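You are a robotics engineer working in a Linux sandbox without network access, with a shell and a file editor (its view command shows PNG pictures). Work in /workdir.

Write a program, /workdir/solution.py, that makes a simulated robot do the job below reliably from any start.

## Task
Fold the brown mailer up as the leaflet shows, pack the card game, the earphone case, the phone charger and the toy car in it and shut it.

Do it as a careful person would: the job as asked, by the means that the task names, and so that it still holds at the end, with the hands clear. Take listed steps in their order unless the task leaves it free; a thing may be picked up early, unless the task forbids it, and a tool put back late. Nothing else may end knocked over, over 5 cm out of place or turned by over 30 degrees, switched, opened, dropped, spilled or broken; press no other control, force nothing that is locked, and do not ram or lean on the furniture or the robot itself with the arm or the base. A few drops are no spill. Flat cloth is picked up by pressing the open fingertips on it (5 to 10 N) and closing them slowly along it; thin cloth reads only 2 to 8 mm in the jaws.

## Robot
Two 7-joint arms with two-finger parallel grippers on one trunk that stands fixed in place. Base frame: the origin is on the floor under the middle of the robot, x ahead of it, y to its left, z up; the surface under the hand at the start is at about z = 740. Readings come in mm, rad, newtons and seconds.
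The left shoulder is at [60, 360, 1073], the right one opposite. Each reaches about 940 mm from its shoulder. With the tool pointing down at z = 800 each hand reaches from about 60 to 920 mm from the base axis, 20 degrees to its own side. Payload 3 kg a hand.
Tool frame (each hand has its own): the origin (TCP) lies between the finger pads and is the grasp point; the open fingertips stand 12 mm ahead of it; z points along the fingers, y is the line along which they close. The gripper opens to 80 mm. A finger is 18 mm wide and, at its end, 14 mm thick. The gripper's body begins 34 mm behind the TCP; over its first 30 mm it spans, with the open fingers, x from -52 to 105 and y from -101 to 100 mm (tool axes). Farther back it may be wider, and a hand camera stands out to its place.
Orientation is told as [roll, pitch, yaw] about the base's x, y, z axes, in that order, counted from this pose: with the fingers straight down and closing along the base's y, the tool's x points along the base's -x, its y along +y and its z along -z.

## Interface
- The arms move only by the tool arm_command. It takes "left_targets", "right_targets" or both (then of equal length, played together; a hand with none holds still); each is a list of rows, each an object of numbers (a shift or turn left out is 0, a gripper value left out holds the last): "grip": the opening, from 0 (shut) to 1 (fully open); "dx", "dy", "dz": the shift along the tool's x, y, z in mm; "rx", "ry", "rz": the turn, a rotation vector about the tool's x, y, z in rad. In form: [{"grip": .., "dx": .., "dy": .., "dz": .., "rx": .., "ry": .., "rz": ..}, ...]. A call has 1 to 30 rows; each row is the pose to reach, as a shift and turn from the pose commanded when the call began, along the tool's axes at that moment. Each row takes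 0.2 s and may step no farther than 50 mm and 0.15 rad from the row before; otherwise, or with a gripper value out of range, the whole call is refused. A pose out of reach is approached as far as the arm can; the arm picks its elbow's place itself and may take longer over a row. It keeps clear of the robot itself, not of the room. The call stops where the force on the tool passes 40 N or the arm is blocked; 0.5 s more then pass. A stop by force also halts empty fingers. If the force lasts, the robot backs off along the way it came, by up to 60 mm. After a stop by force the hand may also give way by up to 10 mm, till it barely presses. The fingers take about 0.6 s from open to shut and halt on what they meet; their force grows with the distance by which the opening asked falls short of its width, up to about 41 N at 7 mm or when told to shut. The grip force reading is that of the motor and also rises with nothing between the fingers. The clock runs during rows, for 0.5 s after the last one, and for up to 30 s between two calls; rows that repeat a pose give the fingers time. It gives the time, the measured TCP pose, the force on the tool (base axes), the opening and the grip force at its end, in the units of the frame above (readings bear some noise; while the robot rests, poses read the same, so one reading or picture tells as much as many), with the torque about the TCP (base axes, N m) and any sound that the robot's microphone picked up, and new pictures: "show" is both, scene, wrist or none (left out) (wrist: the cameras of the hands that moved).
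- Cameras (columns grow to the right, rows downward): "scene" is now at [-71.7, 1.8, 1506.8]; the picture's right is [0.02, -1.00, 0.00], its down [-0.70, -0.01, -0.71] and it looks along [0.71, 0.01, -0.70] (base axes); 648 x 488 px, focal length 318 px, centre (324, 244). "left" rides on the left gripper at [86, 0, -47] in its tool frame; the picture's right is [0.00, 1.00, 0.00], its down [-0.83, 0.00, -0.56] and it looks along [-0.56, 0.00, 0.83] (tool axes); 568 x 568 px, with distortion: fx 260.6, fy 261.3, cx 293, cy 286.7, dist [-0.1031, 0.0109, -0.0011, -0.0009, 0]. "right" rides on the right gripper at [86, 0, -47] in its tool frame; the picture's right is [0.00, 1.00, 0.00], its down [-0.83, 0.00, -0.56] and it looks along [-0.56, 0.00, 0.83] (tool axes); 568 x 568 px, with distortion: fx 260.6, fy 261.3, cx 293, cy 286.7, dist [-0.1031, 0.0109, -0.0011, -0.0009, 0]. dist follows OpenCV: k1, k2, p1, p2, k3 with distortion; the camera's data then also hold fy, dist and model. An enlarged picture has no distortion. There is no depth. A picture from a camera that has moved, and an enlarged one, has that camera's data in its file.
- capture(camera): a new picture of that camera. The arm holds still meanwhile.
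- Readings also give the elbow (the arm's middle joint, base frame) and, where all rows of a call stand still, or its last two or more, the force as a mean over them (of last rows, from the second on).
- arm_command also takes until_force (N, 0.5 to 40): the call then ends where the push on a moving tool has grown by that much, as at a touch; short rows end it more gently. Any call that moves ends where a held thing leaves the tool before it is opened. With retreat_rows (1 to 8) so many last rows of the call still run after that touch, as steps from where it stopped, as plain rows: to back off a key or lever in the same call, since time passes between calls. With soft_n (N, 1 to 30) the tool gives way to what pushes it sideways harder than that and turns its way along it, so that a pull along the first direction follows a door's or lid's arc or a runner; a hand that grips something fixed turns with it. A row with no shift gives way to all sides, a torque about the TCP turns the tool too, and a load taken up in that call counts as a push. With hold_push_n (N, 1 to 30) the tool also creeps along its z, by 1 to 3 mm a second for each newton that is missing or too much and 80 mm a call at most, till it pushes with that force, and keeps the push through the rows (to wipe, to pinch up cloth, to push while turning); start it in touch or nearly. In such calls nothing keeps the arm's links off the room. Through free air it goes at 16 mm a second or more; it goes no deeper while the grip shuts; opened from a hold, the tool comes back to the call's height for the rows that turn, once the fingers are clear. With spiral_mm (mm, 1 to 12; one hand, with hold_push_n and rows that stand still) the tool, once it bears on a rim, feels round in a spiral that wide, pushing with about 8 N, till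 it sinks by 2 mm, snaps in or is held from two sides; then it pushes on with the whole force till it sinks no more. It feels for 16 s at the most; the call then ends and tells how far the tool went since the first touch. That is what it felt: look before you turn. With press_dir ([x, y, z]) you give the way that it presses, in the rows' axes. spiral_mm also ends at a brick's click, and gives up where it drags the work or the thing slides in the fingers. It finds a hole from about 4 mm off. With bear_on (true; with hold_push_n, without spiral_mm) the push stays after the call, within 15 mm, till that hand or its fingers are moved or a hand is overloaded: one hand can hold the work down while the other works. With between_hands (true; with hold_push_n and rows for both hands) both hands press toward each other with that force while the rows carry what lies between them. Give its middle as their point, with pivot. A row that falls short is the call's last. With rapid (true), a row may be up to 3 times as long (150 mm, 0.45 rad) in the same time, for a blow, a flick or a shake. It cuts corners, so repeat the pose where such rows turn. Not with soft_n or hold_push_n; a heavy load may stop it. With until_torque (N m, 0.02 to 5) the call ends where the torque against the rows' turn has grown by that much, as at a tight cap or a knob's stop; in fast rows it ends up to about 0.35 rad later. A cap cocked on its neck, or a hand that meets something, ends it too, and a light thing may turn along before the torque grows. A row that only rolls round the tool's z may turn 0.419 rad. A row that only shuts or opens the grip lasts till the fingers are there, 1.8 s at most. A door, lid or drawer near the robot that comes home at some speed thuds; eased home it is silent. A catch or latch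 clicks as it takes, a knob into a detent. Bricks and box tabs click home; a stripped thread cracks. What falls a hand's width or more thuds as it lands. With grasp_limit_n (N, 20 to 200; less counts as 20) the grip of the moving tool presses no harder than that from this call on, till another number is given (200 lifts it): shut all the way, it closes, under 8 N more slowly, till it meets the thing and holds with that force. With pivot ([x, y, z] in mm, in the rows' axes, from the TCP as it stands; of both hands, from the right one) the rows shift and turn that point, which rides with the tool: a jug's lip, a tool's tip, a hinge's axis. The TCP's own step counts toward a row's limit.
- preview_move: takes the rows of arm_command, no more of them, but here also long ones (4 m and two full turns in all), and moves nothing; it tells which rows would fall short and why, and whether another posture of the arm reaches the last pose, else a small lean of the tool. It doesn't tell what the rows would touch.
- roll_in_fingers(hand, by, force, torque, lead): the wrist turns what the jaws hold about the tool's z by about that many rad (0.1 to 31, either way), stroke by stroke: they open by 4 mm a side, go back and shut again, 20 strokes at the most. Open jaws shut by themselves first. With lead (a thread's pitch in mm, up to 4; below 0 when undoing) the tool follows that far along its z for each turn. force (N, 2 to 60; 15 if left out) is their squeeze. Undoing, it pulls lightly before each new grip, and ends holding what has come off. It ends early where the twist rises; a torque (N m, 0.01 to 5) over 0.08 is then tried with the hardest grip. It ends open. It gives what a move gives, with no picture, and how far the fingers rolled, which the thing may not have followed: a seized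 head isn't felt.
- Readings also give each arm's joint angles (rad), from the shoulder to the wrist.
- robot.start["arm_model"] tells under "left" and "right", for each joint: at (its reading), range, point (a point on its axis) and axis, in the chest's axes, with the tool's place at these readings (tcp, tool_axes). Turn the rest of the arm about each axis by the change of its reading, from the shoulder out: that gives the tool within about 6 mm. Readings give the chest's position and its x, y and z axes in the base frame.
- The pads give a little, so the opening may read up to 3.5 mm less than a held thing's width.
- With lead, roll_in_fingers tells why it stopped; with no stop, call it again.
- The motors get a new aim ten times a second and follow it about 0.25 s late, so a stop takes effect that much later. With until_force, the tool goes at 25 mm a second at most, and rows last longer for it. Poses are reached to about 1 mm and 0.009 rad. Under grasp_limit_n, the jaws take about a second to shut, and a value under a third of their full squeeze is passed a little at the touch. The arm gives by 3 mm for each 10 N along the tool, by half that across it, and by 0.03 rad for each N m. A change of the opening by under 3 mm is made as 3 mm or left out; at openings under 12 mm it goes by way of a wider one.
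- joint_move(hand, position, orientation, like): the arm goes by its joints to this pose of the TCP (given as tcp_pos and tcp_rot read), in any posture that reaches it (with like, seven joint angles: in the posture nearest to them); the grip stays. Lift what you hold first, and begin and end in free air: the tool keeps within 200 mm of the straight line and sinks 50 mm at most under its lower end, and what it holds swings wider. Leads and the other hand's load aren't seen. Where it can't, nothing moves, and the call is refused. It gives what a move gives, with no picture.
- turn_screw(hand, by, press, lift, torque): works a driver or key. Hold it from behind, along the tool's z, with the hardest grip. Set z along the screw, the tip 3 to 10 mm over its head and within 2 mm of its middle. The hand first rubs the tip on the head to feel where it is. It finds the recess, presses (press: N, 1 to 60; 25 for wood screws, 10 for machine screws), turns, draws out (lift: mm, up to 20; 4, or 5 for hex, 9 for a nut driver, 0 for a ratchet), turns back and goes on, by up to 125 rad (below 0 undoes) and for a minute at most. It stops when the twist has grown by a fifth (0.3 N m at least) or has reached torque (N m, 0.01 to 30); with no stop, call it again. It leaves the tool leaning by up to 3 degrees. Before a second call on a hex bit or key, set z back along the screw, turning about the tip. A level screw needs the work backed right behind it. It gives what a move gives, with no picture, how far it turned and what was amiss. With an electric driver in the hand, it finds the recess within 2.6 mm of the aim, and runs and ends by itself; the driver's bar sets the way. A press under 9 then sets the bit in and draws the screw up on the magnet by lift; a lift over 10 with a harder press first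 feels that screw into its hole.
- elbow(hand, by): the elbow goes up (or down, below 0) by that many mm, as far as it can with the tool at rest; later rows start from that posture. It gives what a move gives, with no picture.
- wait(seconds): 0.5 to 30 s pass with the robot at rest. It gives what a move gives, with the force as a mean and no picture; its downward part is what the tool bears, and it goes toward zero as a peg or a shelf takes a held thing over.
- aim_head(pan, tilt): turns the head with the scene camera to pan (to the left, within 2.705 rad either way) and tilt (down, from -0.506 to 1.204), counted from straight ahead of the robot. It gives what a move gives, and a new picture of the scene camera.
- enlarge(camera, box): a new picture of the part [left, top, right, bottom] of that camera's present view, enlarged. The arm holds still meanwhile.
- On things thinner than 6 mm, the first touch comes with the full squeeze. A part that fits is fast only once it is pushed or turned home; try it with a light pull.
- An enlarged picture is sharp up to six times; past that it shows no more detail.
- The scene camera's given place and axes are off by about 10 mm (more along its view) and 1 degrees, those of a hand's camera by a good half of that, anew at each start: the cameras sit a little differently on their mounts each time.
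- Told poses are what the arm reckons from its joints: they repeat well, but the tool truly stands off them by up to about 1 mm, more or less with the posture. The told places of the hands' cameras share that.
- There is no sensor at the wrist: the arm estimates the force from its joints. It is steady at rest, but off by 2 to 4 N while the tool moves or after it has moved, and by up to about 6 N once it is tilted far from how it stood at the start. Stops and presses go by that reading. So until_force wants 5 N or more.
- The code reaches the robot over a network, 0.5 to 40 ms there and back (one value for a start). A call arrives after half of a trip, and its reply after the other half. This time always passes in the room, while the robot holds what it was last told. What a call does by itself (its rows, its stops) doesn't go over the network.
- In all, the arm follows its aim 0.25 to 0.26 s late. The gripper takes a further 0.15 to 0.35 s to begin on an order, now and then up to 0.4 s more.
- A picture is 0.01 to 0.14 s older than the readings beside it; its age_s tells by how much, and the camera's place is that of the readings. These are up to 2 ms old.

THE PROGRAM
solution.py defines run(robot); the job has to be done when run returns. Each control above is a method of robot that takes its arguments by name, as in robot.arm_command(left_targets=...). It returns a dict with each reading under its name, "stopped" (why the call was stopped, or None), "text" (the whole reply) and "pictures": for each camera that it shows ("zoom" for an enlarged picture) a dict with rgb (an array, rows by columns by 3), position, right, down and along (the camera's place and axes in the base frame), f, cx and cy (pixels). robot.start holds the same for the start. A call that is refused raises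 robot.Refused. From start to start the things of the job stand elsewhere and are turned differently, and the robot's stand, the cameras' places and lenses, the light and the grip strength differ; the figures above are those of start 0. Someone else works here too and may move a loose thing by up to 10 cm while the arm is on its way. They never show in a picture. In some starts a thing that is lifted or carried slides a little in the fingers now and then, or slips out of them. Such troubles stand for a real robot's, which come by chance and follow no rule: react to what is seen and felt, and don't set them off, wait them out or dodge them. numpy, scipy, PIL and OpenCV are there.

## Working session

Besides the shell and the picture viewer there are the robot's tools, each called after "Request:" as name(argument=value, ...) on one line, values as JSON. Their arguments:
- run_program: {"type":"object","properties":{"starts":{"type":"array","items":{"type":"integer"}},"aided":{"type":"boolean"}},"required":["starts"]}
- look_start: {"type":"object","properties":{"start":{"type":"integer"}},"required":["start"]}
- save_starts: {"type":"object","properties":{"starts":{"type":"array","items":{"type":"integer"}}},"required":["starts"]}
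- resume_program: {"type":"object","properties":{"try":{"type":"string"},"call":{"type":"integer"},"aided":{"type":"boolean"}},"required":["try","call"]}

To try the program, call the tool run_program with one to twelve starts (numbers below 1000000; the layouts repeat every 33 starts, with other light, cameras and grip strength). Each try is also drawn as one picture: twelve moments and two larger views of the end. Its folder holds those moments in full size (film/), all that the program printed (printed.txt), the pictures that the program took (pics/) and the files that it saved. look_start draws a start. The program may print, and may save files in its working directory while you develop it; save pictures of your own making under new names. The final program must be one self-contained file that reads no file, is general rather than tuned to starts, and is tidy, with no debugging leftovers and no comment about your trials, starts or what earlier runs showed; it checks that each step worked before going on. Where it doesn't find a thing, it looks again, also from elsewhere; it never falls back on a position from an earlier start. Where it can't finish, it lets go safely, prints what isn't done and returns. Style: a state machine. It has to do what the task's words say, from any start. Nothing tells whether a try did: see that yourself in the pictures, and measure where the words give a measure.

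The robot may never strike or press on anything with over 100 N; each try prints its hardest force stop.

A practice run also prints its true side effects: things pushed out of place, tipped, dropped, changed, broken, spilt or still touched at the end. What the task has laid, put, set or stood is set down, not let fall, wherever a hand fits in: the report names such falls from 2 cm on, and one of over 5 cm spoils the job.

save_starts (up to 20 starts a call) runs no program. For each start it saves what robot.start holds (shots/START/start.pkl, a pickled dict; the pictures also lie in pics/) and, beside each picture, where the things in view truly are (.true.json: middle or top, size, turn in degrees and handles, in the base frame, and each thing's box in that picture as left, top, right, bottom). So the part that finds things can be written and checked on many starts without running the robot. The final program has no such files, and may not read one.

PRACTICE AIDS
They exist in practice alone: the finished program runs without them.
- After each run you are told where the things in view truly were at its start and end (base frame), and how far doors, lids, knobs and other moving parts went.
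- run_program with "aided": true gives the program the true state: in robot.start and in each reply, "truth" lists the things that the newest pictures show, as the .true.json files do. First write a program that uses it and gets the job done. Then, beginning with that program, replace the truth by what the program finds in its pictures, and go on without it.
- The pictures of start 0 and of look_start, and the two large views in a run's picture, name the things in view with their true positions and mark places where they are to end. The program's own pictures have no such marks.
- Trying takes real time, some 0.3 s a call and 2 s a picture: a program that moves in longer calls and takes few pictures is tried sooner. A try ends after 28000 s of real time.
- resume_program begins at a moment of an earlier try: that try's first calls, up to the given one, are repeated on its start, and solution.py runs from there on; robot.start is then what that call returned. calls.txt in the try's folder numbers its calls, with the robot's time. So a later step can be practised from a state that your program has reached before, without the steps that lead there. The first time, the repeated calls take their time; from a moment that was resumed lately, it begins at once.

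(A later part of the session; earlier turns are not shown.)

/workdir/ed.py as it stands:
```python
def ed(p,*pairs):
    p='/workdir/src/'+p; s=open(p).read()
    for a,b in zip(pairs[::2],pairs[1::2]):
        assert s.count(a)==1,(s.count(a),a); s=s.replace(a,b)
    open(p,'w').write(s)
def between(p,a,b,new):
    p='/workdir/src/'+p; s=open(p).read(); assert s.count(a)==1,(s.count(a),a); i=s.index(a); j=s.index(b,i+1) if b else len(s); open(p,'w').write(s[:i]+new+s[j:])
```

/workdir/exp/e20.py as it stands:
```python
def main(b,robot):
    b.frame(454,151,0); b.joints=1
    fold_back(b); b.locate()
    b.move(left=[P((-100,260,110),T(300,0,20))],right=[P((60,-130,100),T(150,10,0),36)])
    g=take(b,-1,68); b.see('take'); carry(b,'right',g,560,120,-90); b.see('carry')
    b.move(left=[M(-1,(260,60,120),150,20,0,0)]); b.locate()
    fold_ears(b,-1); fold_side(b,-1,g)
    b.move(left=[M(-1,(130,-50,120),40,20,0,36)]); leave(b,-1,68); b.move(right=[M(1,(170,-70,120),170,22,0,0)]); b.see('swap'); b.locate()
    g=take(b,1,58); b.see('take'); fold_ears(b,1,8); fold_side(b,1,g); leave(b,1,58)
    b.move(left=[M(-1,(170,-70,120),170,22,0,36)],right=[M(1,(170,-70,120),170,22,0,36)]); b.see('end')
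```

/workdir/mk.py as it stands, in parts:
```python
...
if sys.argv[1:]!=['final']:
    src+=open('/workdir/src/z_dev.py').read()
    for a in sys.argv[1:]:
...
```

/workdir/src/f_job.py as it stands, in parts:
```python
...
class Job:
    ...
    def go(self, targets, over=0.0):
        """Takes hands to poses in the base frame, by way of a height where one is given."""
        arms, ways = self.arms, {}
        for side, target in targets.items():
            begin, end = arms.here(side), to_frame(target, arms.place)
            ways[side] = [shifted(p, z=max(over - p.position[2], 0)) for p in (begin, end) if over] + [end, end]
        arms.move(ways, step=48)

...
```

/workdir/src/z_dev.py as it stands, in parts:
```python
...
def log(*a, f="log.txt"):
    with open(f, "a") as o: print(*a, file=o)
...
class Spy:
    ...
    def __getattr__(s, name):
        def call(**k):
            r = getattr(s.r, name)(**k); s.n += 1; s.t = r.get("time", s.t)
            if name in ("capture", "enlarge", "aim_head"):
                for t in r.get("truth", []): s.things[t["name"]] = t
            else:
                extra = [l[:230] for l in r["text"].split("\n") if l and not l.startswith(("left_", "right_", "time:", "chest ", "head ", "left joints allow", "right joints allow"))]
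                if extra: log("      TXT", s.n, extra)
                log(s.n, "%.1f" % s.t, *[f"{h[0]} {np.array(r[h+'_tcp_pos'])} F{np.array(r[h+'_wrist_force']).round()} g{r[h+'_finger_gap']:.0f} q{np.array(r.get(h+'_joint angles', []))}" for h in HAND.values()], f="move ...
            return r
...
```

```bash
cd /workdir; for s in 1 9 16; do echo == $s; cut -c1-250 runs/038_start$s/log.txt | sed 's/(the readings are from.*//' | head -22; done
```

```text
== 1
SURVEY  #0 t0
ALIGN  #8 t6 edge [430.   -0.5] tray [ 650. -152.  120.]
    look #16 t19 ok 0.78 cpu0.4 x=537 y=170 yaw=-57 | ERR -0.7 1.3 0.9 
    look #23 t30 ok 0.69 cpu0.4 x=496 y=161 yaw=-15 | ERR -0.3 0.2 0.7 
    look #30 t39 ok 0.56 cpu0.4 x=466 y=151 | ERR -0.7 0.2 0.6 
    look #37 t48 ok 0.57 cpu0.5 x=462 y=150 | ERR 0.1 0.6 -0.3 
FRONT  #37 t48
    look #46 t68 ok 0.56 cpu1.6 front=83 x=463 y=151 | ERR -1.1 0.9 0.0 Lfrea=-14
BACK  #46 t68
      TXT 52 ['stops so far: 1, the hardest at 45 N', 'stopped in row 4 (left hand): the force on the tool passed its limit at 45 N 
    FAILED <run_path>.StepFailed: a hand was stopped: stopped in row 4 (left hand): the force on the tool passed its limit at 45 N 
    failed #53 t88 g0/50 front=83 back=140 Rbaea=-10 Lbaea=-10 lid=-14 x=472 y=139
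      TXT 54 ['stops so far: 1, the hardest at 45 N']
      TXT 55 ['stops so far: 1, the hardest at 45 N']
      TXT 56 ['stops so far: 1, the hardest at 45 N']
    look #59 t95 LOST 0.00 cpu0.7 front=82 back=74 Lbaea=-10 lid=-13 x=483 y=74 yaw=8 | ERR -21.1 77.9 -7.0 Lfrea=-14 back=-74 Lbaea=10 lid=13 x=-21 y=78 yaw=-7
    OVERRIDE
BACK  #59 t95
      TXT 60 ['stops so far: 1, the hardest at 45 N']
      TXT 61 ['stops so far: 1, the hardest at 45 N']
      TXT 62 ['stops so far: 1, the hardest at 45 N']
      TXT 63 ['stops so far: 1, the hardest at 45 N']
== 9
SURVEY  #0 t0
ALIGN  #8 t6 edge [480.   0.] tray [746. -96.  80.]
    look #16 t18 ok 0.61 cpu0.1 x=519 y=157 | ERR 1.1 -0.3 0.3 
    look #23 t26 ok 0.62 cpu0.1 x=513 y=151 | ERR 0.9 -0.1 0.2 
FRONT  #23 t26
      TXT 25 ['stops so far: 1, the hardest at 40 N', 'stopped in row 9 (left hand): the force on the tool passed its limit at 40 N 
    FAILED <run_path>.StepFailed: a hand was stopped: stopped in row 9 (left hand): the force on the tool passed its limit at 40 N 
    failed #26 t32 g50/0 front=42 x=514 y=153
      TXT 27 ['stops so far: 1, the hardest at 40 N']
      TXT 28 ['stops so far: 1, the hardest at 40 N']
      TXT 29 ['stops so far: 1, the hardest at 40 N']
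    look #32 t40 ok 0.61 cpu0.1 front=25 x=516 y=164 | ERR 0.9 -0.3 0.5 
FRONT  #32 t40
      TXT 33 ['stops so far: 1, the hardest at 40 N']
      TXT 34 ['stops so far: 1, the hardest at 40 N']
      TXT 35 ['stops so far: 1, the hardest at 40 N']
      TXT 36 ['stops so far: 1, the hardest at 40 N']
      TXT 37 ['stops so far: 1, the hardest at 40 N']
      TXT 38 ['stops so far: 1, the hardest at 40 N']
    look #41 t59 ok 0.70 cpu1.3 front=27 x=540 y=216 yaw=-18 | ERR 1.2 -0.2 -0.2 
    FAILED <run_path>.StepFailed: the front wall does not stay up
    failed #42 t59 g80/80 front=27 x=540 y=216 yaw=-18
== 16
SURVEY  #0 t0
ALIGN  #8 t5 edge [427.   0.] tray [646.  -8.  20.]
      TXT 13 ['left hand out of reach, approached as far as the arm can: row 3 (row 3: joint 6, 7 at its end (1 is at the shoulder); short by 33.0 mm and 0.105 rad)']
    FAILED <run_path>.StepFailed: a hand was stopped: the left hand fell short
    failed #15 t22 g80/80 x=509 y=249 yaw=-36
      TXT 16 ['left hand out of reach, approached as far as the arm can: row 4 (row 4: joint 6, 7 at its end (1 is at the shoulder); short by 9.0 mm and 0.0 rad)']
      TXT 18 ['left hand out of reach, approached as far as the arm can: row 1 (row 1: joint 6, 7 at its end (1 is at the shoulder); short by 31.0 mm and 0.105 rad)']
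    FAILED <run_path>.StepFailed: a hand was stopped: the left hand fell short
    failed #19 t26 g80/80 x=509 y=249 yaw=-36
      TXT 20 ['left hand out of reach, approached as far as the arm can: row 4 (row 4: joint 6, 7 at its end (1 is at the shoulder); short by 9.0 mm and 0.0 rad)']
      TXT 22 ['left hand out of reach, approached as far as the arm can: row 1 (row 1: joint 6, 7 at its end (1 is at the shoulder); short by 29.0 mm and 0.105 rad)']
    FAILED <run_path>.StepFailed: a hand was stopped: the left hand fell short
    failed #23 t30 g80/80 x=509 y=249 yaw=-36
      TXT 24 ['left hand out of reach, approached as far as the arm can: row 4 (row 4: joint 6, 7 at its end (1 is at the shoulder); short by 9.0 mm and 0.0 rad)']
      TXT 26 ['left hand out of reach, approached as far as the arm can: row 1 (row 1: joint 6, 7 at its end (1 is at the shoulder); short by 28.0 mm and 0.105 rad)']
    FAILED <run_path>.StepFailed: a hand was stopped: the left hand fell short
    failed #27 t33 g80/80 x=509 y=249 yaw=-36
      TXT 28 ['left hand out of reach, approached as far as the arm can: row 4 (row 4: joint 6, 7 at its end (1 is at the shoulder); short by 9.0 mm and 0.0 rad)']
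```

```bash
cd /workdir && python - <<'E'
from ed import *
ed('z_dev.py','"head ", "left joints','"head ", "stops so far", "left joints','l[:230] for l','l[:230].split(" (the readings")[0] for l')
E
cat > lg.sh <<'E'
#!/bin/bash
# lg.sh RUN START [width]
grep -v "TXT [0-9]* \['stops so far[^']*'\]$" /workdir/runs/$1_start$2/log.txt | sed 's/(the readings are from.*//; s/<run_path>.StepFailed: //; s/stops so far[^,]*, the hardest at//; s/the force on the tool passed its limit//; s/approached as far as the arm can//; s/(1 is at the shoulder)//' | cut -c1-${3:-200}
E
chmod +x lg.sh; grep -E "^(9|10|11|12|13|15) " runs/038_start16/moves.txt | cut -c1-260; echo; grep -E "^(4[7-9]|5[0-2]) " runs/038_start1/moves.txt | cut -c1-260; echo;  grep -E "^(2[4-5]) " runs/038_start9/moves.txt | cut -c1-260; echo; for s in 6 7; do echo == $s; ./lg.sh 038 $s | sed 's/L[a-z]*=[-0-9]* //g; s/R[a-z]*=[-0-9]* //g' ; done
```

```text
9 9.3 l [649.1 410.  758.4] F[ 0. -1.  8.] g0 q[-0.2  0.7  0.1  2.1  0.7  0.1 -2.9] r [549.6 237.4 757.9] F[-0. -3.  4.] g0 q[ 0.9  1.2  0.1  1.1 -0.5  0.9  0.2]
10 17.3 l [485.8 399.8 758.6] F[-0.  6.  7.] g0 q[ 1.   0.7 -0.7  2.5  2.   0.2 -2.7] r [561.8 214.4 757.9] F[2. 0. 6.] g0 q[ 0.7  1.   0.2  1.4 -0.6  0.5 -0.7]
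11 19.6 l [495.2 329.9 758.4] F[-0.  5.  7.] g0 q[ 0.6  0.6 -0.2  2.3  2.1 -0.1 -2.8] r [595.2 156.4 758. ] F[0. 2. 4.] g0 q[ 0.5  1.   0.3  1.5 -0.7  0.4 -0.9]
12 20.9 l [496.6 328.2 826. ] F[ 0.  2. -0.] g0 q[ 0.2  0.4  0.1  2.3  2.2 -0.4 -3. ] r [596.2 154.8 825.5] F[2. 1. 0.] g0 q[ 0.5  0.8  0.3  1.6 -0.6  0.5 -0.9]
13 22.4 l [504.3 358.5 884.8] F[-0.  1. -1.] g80 q[-0.7  0.4  0.9  2.2  2.4 -0.6 -3.7] r [558.4 134.6 913.4] F[-0.  0.  1.] g80 q[ 0.4  0.6  0.5  1.8 -0.4  0.6 -0.8]

47 73.7 l [393.3 440.1 725.3] F[-0.  4.  2.] g0 q[ 1.4 -1.  -2.3  2.6 -1.2  0.3 -1.4] r [507.7 138.2 757.8] F[-4. -5. 21.] g50 q[ 0.2  0.9  0.6  1.9 -0.4  0.2 -0.7]
48 78.2 l [396.8 282.2 736. ] F[-1.  5.  1.] g0 q[ 1.7 -1.2 -2.4  2.7 -0.9  0.  -1.5] r [508.4 138.5 757.7] F[-3. -3. 21.] g50 q[ 0.2  0.9  0.6  1.9 -0.4  0.2 -0.7]
49 80.3 l [398.1 233.4 784.7] F[-2.  9. -0.] g0 q[ 1.6 -1.3 -2.3  2.8 -0.9  0.1 -1.5] r [508.5 138.6 757.7] F[-3. -3. 21.] g50 q[ 0.2  0.9  0.6  1.9 -0.4  0.2 -0.7]
50 83.0 l [451.7 192.7 781.4] F[-10.  12.   8.] g0 q[ 2.1 -0.9 -2.2  2.6 -0.7  0.1 -1.1] r [511.5 135.5 758. ] F[ 3. -5. 18.] g50 q[ 0.1  1.   0.6  1.9 -0.4  0.1 -0.7]
51 86.6 l [453.4 185.1 775.5] F[ 2.  4. 10.] g0 q[ 2.2 -0.9 -2.3  2.6 -0.7  0.1 -1.1] r [510.1 -34.1 864.6] F[0. 1. 1.] g50 q[-0.5  0.6  1.   2.3 -0.4  0.3 -0.8]
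52 88.1 l [453.7 177.9 777.2] F[-1.  1.  8.] g0 q[ 2.6 -0.6 -2.4  2.6 -0.7  0.1 -0.8] r [510.1 -36.4 863.8] F[-1. -1.  1.] g50 q[-0.5  0.6  1.   2.3 -0.4  0.3 -0.8]

24 30.3 l [565.4 170.1 757.7] F[-6.  0. 20.] g50 q[ 0.9  0.7 -0.6  2.2  1.4  0.8 -2.4] r [444.8  23.6 725.1] F[-0.  0.  1.] g0 q[ 0.1  0.9  0.6  2.3  0.1 -0.3 -1.3]
25 32.5 l [567.2 171.8 759.2] F[-0.  2.  4.] g50 q[ 0.9  0.7 -0.6  2.1  1.4  0.8 -2.4] r [444.1  48.1 777.8] F[-2. -1. -0.] g0 q[ 0.1  0.7  0.7  2.4  0.2 -0.2 -1.2]

== 6
SURVEY  #0 t0
ALIGN  #8 t6 edge [481.   -0.3] tray [ 710. -252.  136.]
    look #16 t18 ok 0.63 cpu0.1 x=531 y=142 yaw=7 | ERR 0.3 0.6 0.1 
    look #23 t27 ok 0.62 cpu0.1 x=515 y=149 yaw=4 | ERR 0.8 0.7 -0.6 
FRONT  #23 t27
    look #32 t48 ok 0.64 cpu0.4 front=82 x=516 y=150 yaw=3 | ERR 0.6 0.6 -0.2 Lfrea=-5
BACK  #32 t48
    look #44 t86 ok 0.64 cpu0.3 lid=-9 back=91 front=82 x=521 y=139 yaw=5 | ERR 0.7 0.7 -0.2 Rfrea=-4
LEFT_SIDE  #44 t86
    station [571.8 100.  -95. ] tray [ 710. -252.  136.]
    look #54 t106 ok 0.92 cpu0.1 lid=-9 back=91 front=82 x=571 y=101 yaw=-95 | ERR 1.3 0.9 0.1 
    fold_ears #63 t133 g30/3 lid=-11 back=89 front=90 x=572 y=102 yaw=-95
    roll_side #67 t145 g9/3 lid=-11 back=88 front=90 x=573 y=101 yaw=-95
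      TXT 68 ['heard: click, click']
    latch_side #69 t151 g30/3 lid=-11 back=88 front=90 x=572 y=101 yaw=-95
    look #75 t158 ok 0.97 cpu0.1 lid=-10 back=88 front=90 x=572 y=101 yaw=-95 | ERR 0.5 1.0 0.2 
RIGHT_SIDE  #75 t158
    station [561.8 160.  -85. ] tray [ 710. -252.  136.]
    look #85 t173 ok 0.96 cpu0.1 lid=-10 back=88 front=90 x=561 y=159 yaw=-85 | ERR 0.7 0.4 0.1 
      TXT 92 ["stopped in row 4 (right hand): the force on the tool changed by as much as was asked; the commanded pose now lies on the row's line, as far along as the tool got"]
    fold_ears #94 t199 g3/30 lid=-13 back=88 front=90 x=560 y=159 yaw=-85
    roll_side #98 t211 g3/9 lid=-13 back=88 front=90 x=560 y=160 yaw=-85
      TXT 99 ['heard: click, click']
    latch_side #100 t217 g3/30 lid=-13 back=88 front=90 x=560 y=159 yaw=-85
    look #106 t224 ok 0.98 cpu0.1 lid=-12 back=88 front=90 x=560 y=159 yaw=-85 | ERR 0.6 1.0 -0.5 Rinwa=6
PACK  #106 t224
    station [560.6 160.  -85.5] tray [ 710. -252.  136.]
    spot #109 card game [ 777.  -241.6   42. ] ([777.0, -242.0, 753.0], -46.0, 0) ERR [0.3 0.3] -2
    spot #109 earphone case [ 716.2 -189.3   36. ] ([715.0, -190.0, 755.0], 45.0, 0) ERR [ 1.3 -0.4] -9
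    spot #109 toy car [ 709.6 -318.2   54. ] ([709.0, -318.0, 754.0], 55.0, 0) ERR [ 0.2 -0.6] -1
    spot #109 phone charger [ 642.2 -266.5   42. ] ([649.0, -260.0, 755.0], 39.0, 0) ERR [-9.4 -0.8] 3
    spot #111 card game [ 776.6 -241.2   44. ] ([777.0, -242.0, 753.0], -46.0, 0) ERR [0.3 0.9] 0
      TXT 118 ["stopped in row 4 (right hand): the force on the tool changed by as much as was asked; the commanded pose now lies on the row's line, as far along as the tool got"]
    look #122 t248 ok 0.91 cpu0.1 lid=-12 back=90 front=90 x=560 y=159 yaw=-85 | ERR 0.1 0.5 -0.5 Rinwa=6
    spot #122 card game [558.9 194.7   4. ] ([558.0, 195.0, 751.0], -86.0, 0) ERR [ 0.9 -0.3] 0
PACK 1 #123 t251
    spot #126 earphone case [ 714.1 -191.4   48. ] ([715.0, -190.0, 755.0], 45.0, 0) ERR [-1.6 -0.4] 3
      TXT 133 ["stopped in row 4 (right hand): the force on the tool changed by as much as was asked; the commanded pose now lies on the row's line, as far along as the tool got"]
    look #137 t269 ok 0.85 cpu0.1 lid=-12 back=90 front=90 x=560 y=159 yaw=-85 | ERR -0.1 1.0 -0.6 Rinwa=6
    spot #137 earphone case [564.8 125.9  10. ] ([566.0, 127.0, 753.0], 5.0, 0) ERR [-1.3 -1. ] 5
PACK 2 #138 t272
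    spot #141 toy car [ 709.2 -318.6   58. ] ([709.0, -318.0, 754.0], 55.0, 0) ERR [-0.4 -0.5] 3
      TXT 145 ['stopped in row 3 (right hand): the held thing left the tool; the commanded pose is now the measured one']
    FAILED the toy car slipped out of the fingers
    failed #148 t289 g80/0 lid=-12 back=90 front=90 x=560 y=159 yaw=-85
    look #154 t296 ok 0.97 cpu0.1 lid=-12 back=90 front=90 x=560 y=159 yaw=-85 | ERR 0.4 1.1 -0.5 Rinwa=6
PACK 2 #154 t296
    spot #157 toy car [ 705.4 -313.2   52. ] ([706.0, -313.0, 754.0], 51.0, 0) ERR [-0.5  0.3] 1
    spot #157 phone charger [ 642.2 -266.5   40. ] ([649.0, -260.0, 755.0], 39.0, 0) ERR [-9.4 -0.8] 1
    spot #159 toy car [ 705.  -315.2   52. ] ([706.0, -313.0, 754.0], 51.0, 0) ERR [-2.3 -0.6] 1
      TXT 166 ["stopped in row 4 (right hand): the force on the tool changed by as much as was asked; the commanded pose now lies on the row's line, as far along as the tool got"]
    look #170 t320 ok 0.96 cpu0.1 lid=-12 back=90 front=90 x=560 y=159 yaw=-85 | ERR -0.1 0.4 -0.6 Rinwa=6
    spot #170 toy car [560.4 193.9   0. ] ([562.0, 195.0, 769.0], 4.0, 0) ERR [-1.6 -1. ] -4
PACK 3 #171 t322
    spot #174 phone charger [ 643.5 -265.2   38. ] ([649.0, -260.0, 755.0], 39.0, 0) ERR [-7.5 -0.6] -1
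      TXT 179 ['stopped in row 12 (right hand): the held thing left the tool; the commanded pose is now the measured one']
    FAILED the phone charger slipped out of the fingers
    failed #181 t336 g80/0 lid=-12 back=90 front=90 x=560 y=159 yaw=-85
    look #187 t344 ok 0.96 cpu0.1 lid=-12 back=90 front=90 x=560 y=159 yaw=-85 | ERR 0.4 0.9 -0.5 Rinwa=6
PACK 3 #187 t344
    spot #190 phone charger None ([565.0, -169.0, 750.0], 4.0, 0) 
    spot #192 phone charger [ 559.  -170.8    2. ] ([565.0, -169.0, 750.0], 4.0, 0) ERR [-6.1 -1.4] -2
    spot #194 phone charger [ 560.3 -170.4    0. ] ([565.0, -169.0, 750.0], 4.0, 0) ERR [-4.8 -1.1] -4
      TXT 201 ["stopped in row 4 (right hand): the force on the tool changed by as much as was asked; the commanded pose now lies on the row's line, as far along as the tool got"]
    look #205 t366 ok 0.81 cpu0.1 lid=-12 back=90 front=90 x=560 y=159 yaw=-85 | ERR 0.2 1.2 -0.5 Rinwa=6
    spot #205 phone charger None ([569.0, 128.0, 773.0], 7.0, 0) 
    FAILED the phone charger is not at its place in the box
    failed #206 t366 g80/44 lid=-12 back=90 front=90 x=560 y=159 yaw=-85
    look #212 t373 ok 0.97 cpu0.1 lid=-12 back=90 front=90 x=560 y=159 yaw=-85 | ERR 0.6 1.0 -0.5 Rinwa=6
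PACK 3 #212 t373
    spot #215 phone charger None ([569.0, 128.0, 773.0], 7.0, 0) 
    spot #217 phone charger None ([569.0, 128.0, 773.0], 7.0, 0) 
    spot #219 phone charger None ([569.0, 128.0, 773.0], 7.0, 0) 
    FAILED the phone charger is not to be seen
    failed #220 t383 g80/80 lid=-12 back=90 front=90 x=560 y=159 yaw=-85
    look #226 t389 ok 0.96 cpu0.1 lid=-12 back=90 front=90 x=560 y=159 yaw=-85 | ERR 0.4 1.1 -0.5 Rinwa=6
PACK 3 #226 t389
    spot #229 phone charger None ([569.0, 128.0, 773.0], 7.0, 0) 
    spot #231 phone charger None ([569.0, 128.0, 773.0], 7.0, 0) 
    spot #233 phone charger None ([569.0, 128.0, 773.0], 7.0, 0) 
    FAILED the phone charger is not to be seen
    failed #234 t398 g80/80 lid=-12 back=90 front=90 x=560 y=159 yaw=-85
== 7
SURVEY  #0 t0
    FAILED the pictures do not agree on where the blank is
    failed #9 t6 g80/80 x=697 y=344 yaw=-26
SURVEY  #11 t10
ALIGN  #19 t17 edge [531.   -0.5] tray [794.  28.  76.]
    look #27 t29 ok 0.72 cpu0.1 x=600 y=296 yaw=-31 | ERR 0.8 0.4 0.2 
    look #34 t38 ok 0.60 cpu0.7 x=570 y=264 | ERR 0.8 0.1 -0.1 
    look #41 t48 ok 0.59 cpu0.4 x=561 y=260 | ERR 0.9 0.8 0.2 
FRONT  #41 t48
    look #50 t68 ok 0.62 cpu0.3 front=81 x=562 y=263 | ERR 0.9 -0.0 0.3 
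BACK  #50 t68
    look #62 t104 ok 0.61 cpu0.3 front=81 back=88 lid=-6 x=569 y=248 yaw=4 | ERR 1.0 0.2 0.6 lid=-6
LEFT_SIDE  #62 t104
    station [ 601.2   70.  -100. ] tray [794.  28.  76.]
    look #72 t125 ok 0.75 cpu0.2 front=81 back=88 lid=-6 x=602 y=71 yaw=-100 | ERR 0.5 -0.1 0.2 
    fold_ears #81 t151 g30/3 front=90 back=88 lid=-6 x=602 y=72 yaw=-100
    roll_side #85 t162 g9/3 front=90 back=88 lid=-6 x=603 y=70 yaw=-100
      TXT 86 ['heard: click, click']
    latch_side #87 t168 g30/3 front=90 back=88 lid=-6 x=602 y=71 yaw=-100
    look #93 t175 ok 0.72 cpu0.1 front=90 back=88 lid=-6 x=602 y=71 yaw=-100 | ERR 0.3 0.2 0.6 
RIGHT_SIDE  #93 t175
    station [602.3  71.2 -99.4] tray [794.  28.  76.]
      TXT 100 ["stopped in row 4 (right hand): the force on the tool changed by as much as was asked; the commanded pose now lies on the row's line, as far along as the tool got"]
    fold_ears #102 t201 g3/30 front=90 back=88 lid=-9 x=601 y=72 yaw=-100
    roll_side #106 t212 g3/9 front=90 back=88 lid=-9 x=602 y=72 yaw=-100
      TXT 107 ['heard: click, click']
    latch_side #108 t218 g3/30 front=90 back=88 lid=-9 x=601 y=71 yaw=-100
    look #114 t226 ok 0.72 cpu0.1 front=90 back=88 lid=-9 x=601 y=71 yaw=-100 | ERR 0.7 0.5 0.6 Rinwa=5
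PACK  #114 t226
    station [591.2 330.  -90. ] tray [794.  28.  76.]
    look #124 t242 ok 0.87 cpu0.1 front=90 back=88 lid=-9 x=591 y=330 yaw=-90 | ERR 1.5 0.7 -0.2 Rinwa=5
    spot #127 card game [752.   79.2 -20. ] ([753.0, 79.0, 753.0], 71.0, 0) ERR [1.  0.1] -1
    spot #127 earphone case [735.4  -0.7 -20. ] ([735.0, 1.0, 755.0], 162.0, 0) ERR [-0.9  1.5] -2
    spot #127 toy car [849.4  54.2  -6. ] ([852.0, 53.0, 754.0], 172.0, 0) ERR [ 2.7 -0.8] 2
    spot #127 phone charger [836.8 -30.7 -24. ] ([827.0, -27.0, 755.0], 156.0, 0) ERR [-10.5  -0.6] 0
    spot #129 card game [750.8  81.3 -18. ] ([753.0, 79.0, 753.0], 71.0, 0) ERR [ 2.8 -1.5] 1
      TXT 136 ["stopped in row 4 (left hand): the force on the tool changed by as much as was asked; the commanded pose now lies on the row's line, as far along as the tool got"]
    look #140 t265 ok 0.99 cpu0.1 front=90 back=89 lid=-9 x=591 y=330 yaw=-90 | ERR -0.7 1.4 -0.2 Rinwa=5
    spot #140 card game [597.7 365.   -2. ] ([599.0, 364.0, 751.0], 89.0, 0) ERR [ 1.3 -1. ] -1
PACK 1 #141 t268
    spot #144 earphone case [735.7  -0.2 -20. ] ([735.0, 1.0, 755.0], 162.0, 0) ERR [-1.   0.9] -2
      TXT 151 ["stopped in row 4 (left hand): the force on the tool changed by as much as was asked; the commanded pose now lies on the row's line, as far along as the tool got"]
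    look #155 t285 ok 0.99 cpu0.1 front=90 back=89 lid=-9 x=591 y=330 yaw=-90 | ERR -1.0 0.8 -0.2 Rinwa=5
    spot #155 earphone case [585.7 298.1   0. ] ([590.0, 298.0, 753.0], -179.0, 0) ERR [ 4.3 -0.2] -1
PACK 2 #156 t286
    spot #159 toy car [847.4  53.8 -10. ] ([852.0, 53.0, 754.0], 172.0, 0) ERR [ 4.7 -0.2] -2
      TXT 166 ["stopped in row 4 (left hand): the force on the tool changed by as much as was asked; the commanded pose now lies on the row's line, as far along as the tool got"]
    look #170 t304 ok 0.82 cpu0.1 front=90 back=89 lid=-9 x=591 y=330 yaw=-90 | ERR 0.5 1.3 -0.2 Rinwa=5
    spot #170 toy car [598.2 364.    0. ] ([600.0, 365.0, 769.0], 180.0, 0) ERR [1.8 1. ] 0
PACK 3 #171 t306
    spot #174 phone charger [835.6 -32.8 -24. ] ([828.0, -29.0, 755.0], 155.0, 0) ERR [-8.5  0.2] 1
      TXT 176 ['left hand out of reach, : row 3 (row 3: the arm is stretched; short by 5.0 mm and 0.0 rad)']
      TXT 181 ["stopped in row 4 (left hand): the force on the tool changed by as much as was asked; the commanded pose now lies on the row's line, as far along as the tool got"]
    look #185 t324 ok 0.91 cpu0.1 front=90 back=89 lid=-9 x=591 y=330 yaw=-90 | ERR -1.3 0.1 -0.3 Rinwa=5
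    spot #185 phone charger [602. 300.  -6.] ([588.0, 300.0, 773.0], -180.0, 0) ERR [-14.   0.] -6
    look #190 t329 ok 0.88 cpu0.1 front=90 back=89 lid=-9 x=591 y=330 yaw=-90 | ERR 1.6 0.4 -0.4 Rinwa=5
SHUT 4 #190 t329
    station [591.2 100.  -90. ] tray [794.  28.  76.]
    look #200 t346 ok 0.76 cpu0.1 front=90 back=89 lid=-8 x=590 y=100 yaw=-90 | ERR 1.1 0.1 0.1 Rinwa=5
      TXT 203 ['stopped in row 12 (right hand): the held thing left the tool; the commanded pose is now the measured one']
    fold_wings #213 t376 g6/7 front=90 back=89 x=591 y=98 yaw=-90
    fold_tuck #218 t389 g51/38 front=90 back=90 tuck=109 x=592 y=97 yaw=-89
    look #226 t408 ok 0.84 cpu0.3 front=90 back=90 tuck=109 x=589 y=97 yaw=-90 | ERR 1.1 0.2 0.3 lid=8
    OVERRIDE
    FAILED the lid does not stay shut
    failed #227 t408 g80/80 front=90 back=90 tuck=109 x=589 y=97 yaw=-90
    look #233 t412 ok 0.76 cpu0.1 front=90 back=90 tuck=109 x=589 y=97 yaw=-90 | ERR 1.1 0.1 0.1 lid=1
    OVERRIDE
SHUT 4 #233 t412
    station [589.  97. -90.] tray [794.  28.  76.]
    fold_wings #245 t440 g0/0 front=90 back=90 lid=91 tuck=109 x=589 y=97 yaw=-90
    fold_tuck #250 t452 g48/38 front=90 back=91 lid=91 tuck=109 x=589 y=97 yaw=-90
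    look #258 t470 ok 0.83 cpu0.3 front=90 back=91 lid=91 tuck=109 x=589 y=97 yaw=-90 | ERR 0.8 0.3 0.
```

```bash
cd /workdir
q(){ grep -E "^($3) " runs/$1_start$2/moves.txt | sed -E 's/ F\[[^]]*\]//g; s/  +/ /g' | cut -c1-${4:-200}; }; echo s1; q 038 1 "1[13]|2[07]|34|3[89]|4[0-3]"; echo s6; q 038 6 "20|2[4-9]|3[3-9]|4[01]"; grep -n "joint_move\|like" exp/e20.py exp/e2[1-5].py lib.py cho.py | cut -c1-260
```

```text
s1
11 16.5 l [504.4 255. 826.3] g0 q[ 1.3 0.4 -0.8 2.6 0.6 0.1 -1.1] r [604.6 82. 826.2] g0 q[ 0.3 0.8 0.4 1.8 -0.8 0.4 -0.9]
20 30.2 l [ 520. 358. 1002.3] g80 q[ 1.3 -0.7 -1.3 2.4 -0.6 1. -1.1] r [ 520.3 52.6 1002.2] g80 q[-0.1 0.3 0.8 2. -0.1 0.8 -0.8]
27 39.3 l [ 519.4 357.6 1001.8] g80 q[ 1.3 -0.7 -1.3 2.4 -0.6 1. -1.1] r [ 519.7 53. 1001.8] g80 q[-0.1 0.3 0.9 2. -0.1 0.8 -0.8]
34 48.4 l [ 520. 357.7 1001.9] g80 q[ 1.3 -0.7 -1.3 2.4 -0.6 1. -1.1] r [ 520.1 52.4 1001.9] g80 q[-0.1 0.3 0.9 2. -0.1 0.8 -0.8]
38 52.8 l [513.6 170.8 757. ] g50 q[ 2.4 -0.9 -2.3 2.4 -0.8 0.2 -0.8] r [394.4 23.1 725.2] g0 q[ 0.2 0.8 0.6 2.5 0. -0.5 -1.1]
39 56.3 l [513.8 171.3 757. ] g50 q[ 2.4 -0.9 -2.3 2.4 -0.8 0.2 -0.8] r [393.7 114.6 779.3] g0 q[ 0.4 0.6 0.5 2.3 0.1 0. -0.9]
40 62.8 l [514.2 171.5 757.1] g50 q[ 2.4 -0.9 -2.3 2.4 -0.8 0.2 -0.8] r [393.9 115.5 778.5] g0 q[ 0.4 0.7 0.5 2.3 0.1 0. -0.9]
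41 64.7 l [514.2 171.4 757.1] g50 q[ 2.4 -0.9 -2.3 2.4 -0.8 0.2 -0.8] r [394.9 25. 820.9] g0 q[ 0. 0.6 0.7 2.6 0. -0.3 -1. ]
42 66.5 l [510.7 260.7 834.4] g50 q[ 1.9 -0.8 -2. 2.5 -0.7 0.4 -1.1] r [396.3 -15.2 876.2] g0 q[-0.5 0.4 1.1 2.7 -0.1 -0.2 -1. ]
43 68.2 l [ 519.8 358.8 1001.3] g80 q[ 1.3 -0.7 -1.3 2.4 -0.6 1. -1.2] r [ 520.2 53.5 1001.6] g80 q[-0.2 0.4 0.9 2. -0.2 0.8 -0.7]
s6
20 27.0 l [ 519.9 357.1 1002. ] g80 q[-0.7 -0.2 0.7 2.4 0.4 0.9 -1.9] r [ 519.3 52.4 1001.9] g80 q[ 0.4 0.2 0.3 2. 0.1 0.8 -0.9]
24 31.0 l [567.3 171.1 757.9] g50 q[-0.4 0.7 0.6 2.3 0.3 0.2 -1.7] r [451.4 19.8 725.3] g0 q[-0.1 1. 0.9 2.2 0.9 -0.4 -2.2]
25 34.5 l [567.8 171.5 757.9] g50 q[-0.4 0.7 0.6 2.3 0.3 0.2 -1.7] r [448.4 111.3 779.8] g0 q[ 0.7 0.6 0.2 2.1 0.7 0.2 -1.5]
26 41.0 l [568.1 171.5 757.9] g50 q[-0.4 0.7 0.6 2.3 0.3 0.2 -1.7] r [448.5 112.2 779.2] g0 q[ 0.7 0.6 0.2 2.1 0.7 0.2 -1.5]
27 43.8 l [568.1 171.5 757.9] g50 q[-0.4 0.7 0.6 2.3 0.3 0.2 -1.7] r [451.7 21.6 820.2] g0 q[ 0. 0.6 0.8 2.3 1.1 -0.1 -2.1]
28 46.3 l [562.5 260.3 834.5] g50 q[-0.7 0.5 0.8 2.4 0.3 0.4 -1.8] r [455.5 -18.8 876. ] g0 q[-0.1 0.3 0.8 2.4 1.1 0.1 -2. ]
29 48.1 l [ 520.3 356.3 1002.3] g80 q[-0.9 -0.2 0.8 2.4 0.5 0.9 -2. ] r [ 520.1 51.9 1001.6] g80 q[ 0.3 0.2 0.4 2. 0.1 0.8 -0.9]
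33 52.9 l [439.7 435.8 725. ] g0 q[-0.9 0.6 0.6 2.5 1.1 0.3 -3. ] r [563.4 137.6 757.4] g50 q[ 0.4 0.9 0.4 1.7 0.2 0.3 -1.1]
34 57.2 l [447.2 277.7 735.6] g0 q[-0.8 0.7 0.7 2.5 1.5 0.5 -3.2] r [564.8 136.9 757.3] g50 q[ 0.4 0.9 0.4 1.7 0.1 0.3 -1.2]
35 59.3 l [450.4 229.6 784.6] g0 q[-0.8 0.6 0.8 2.6 1.5 0.6 -3.1] r [564.7 136.8 757.3] g50 q[ 0.4 0.9 0.4 1.7 0.1 0.3 -1.2]
36 61.9 l [506.3 191.1 781. ] g0 q[-0.4 0.5 0.7 2.4 1.1 0.3 -2.4] r [566.3 135. 757.7] g50 q[ 0.3 1. 0.5 1.7 0.2 0.3 -1.2]
37 65.5 l [508.6 183. 776.3] g0 q[-0.4 0.6 0.7 2.4 1.1 0.3 -2.4] r [570.8 -35.3 864.5] g50 q[-0.1 0.5 0.7 2.1 0.2 0.4 -1.4]
38 66.8 l [510. 176.1 776.2] g0 q[ 0.1 0.4 0.3 2.4 0.7 0.2 -1.8] r [570.6 -34.7 864.9] g50 q[-0.1 0.5 0.7 2.1 0.2 0.4 -1.4]
39 79.3 l [510.2 172. 769.8] g0 q[ 0.1 0.5 0.3 2.4 0.7 0.2 -1.8] r [571.1 -34.7 864.6] g50 q[-0.1 0.5 0.7 2.1 0.2 0.4 -1.4]
40 82.5 l [497.3 379.1 814. ] g0 q[-0.7 0.4 0.5 2.5 0.8 0.7 -2.5] r [571.1 -34.9 864.7] g50 q[-0.1 0.5 0.7 2.1 0.2 0.4 -1.4]
41 85.8 l [ 520.5 322.8 1001.5] g80 q[-0.7 -0.2 0.7 2.4 0.4 0.9 -1.9] r [ 519.5 18.4 1001.3] g80 q[-0. 0.2 0.7 2.1 0. 0.8 -0.9]
```

```bash
cd /workdir
ls runs/038_start6/pics | grep png | tr '\n' ' ' | cut -c1-1500
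```

```text
000_left.png 000_right.png 000_scene.png 001_scene.png 003_left.png 004_right.png 007_left.png 008_right.png 009_scene.png 015_left.png 016_right.png 017_scene.png 018_zoom.png 024_left.png 025_right.png 026_zoom.png 036_left.png 037_right.png 038_zoom.png 053_left.png 054_right.png 055_zoom.png 066_left.png 067_right.png 068_zoom.png 080_zoom.png 085_zoom.png 088_zoom.png 092_left.png 093_right.png 094_zoom.png 104_left.png 105_right.png 106_zoom.png 117_zoom.png 122_zoom.png 125_zoom.png 129_left.png 130_right.png 131_zoom.png 135_right.png 137_right.png 147_right.png 148_left.png 149_zoom.png 153_right.png 163_right.png 164_left.png 165_zoom.png 170_right.png 178_zoom.png 182_left.png 183_right.png 184_zoom.png 187_right.png 189_right.png 199_right.png 200_left.png 201_zoom.png 206_right.png 213_zoom.png 218_left.png 219_right.png 220_zoom.png 223_right.png 225_right.png 227_right.png 237_right.png 238_left.png 239_zoom.png 240_zoom.png 244_left.png 245_right.png 246_zoom.png 250_right.png 252_right.png 254_right.png 255_zoom.png 259_left.png 260_right.png 261_zoom.png 264_right.png 266_right.png 268_right.png 269_zoom.png 
```

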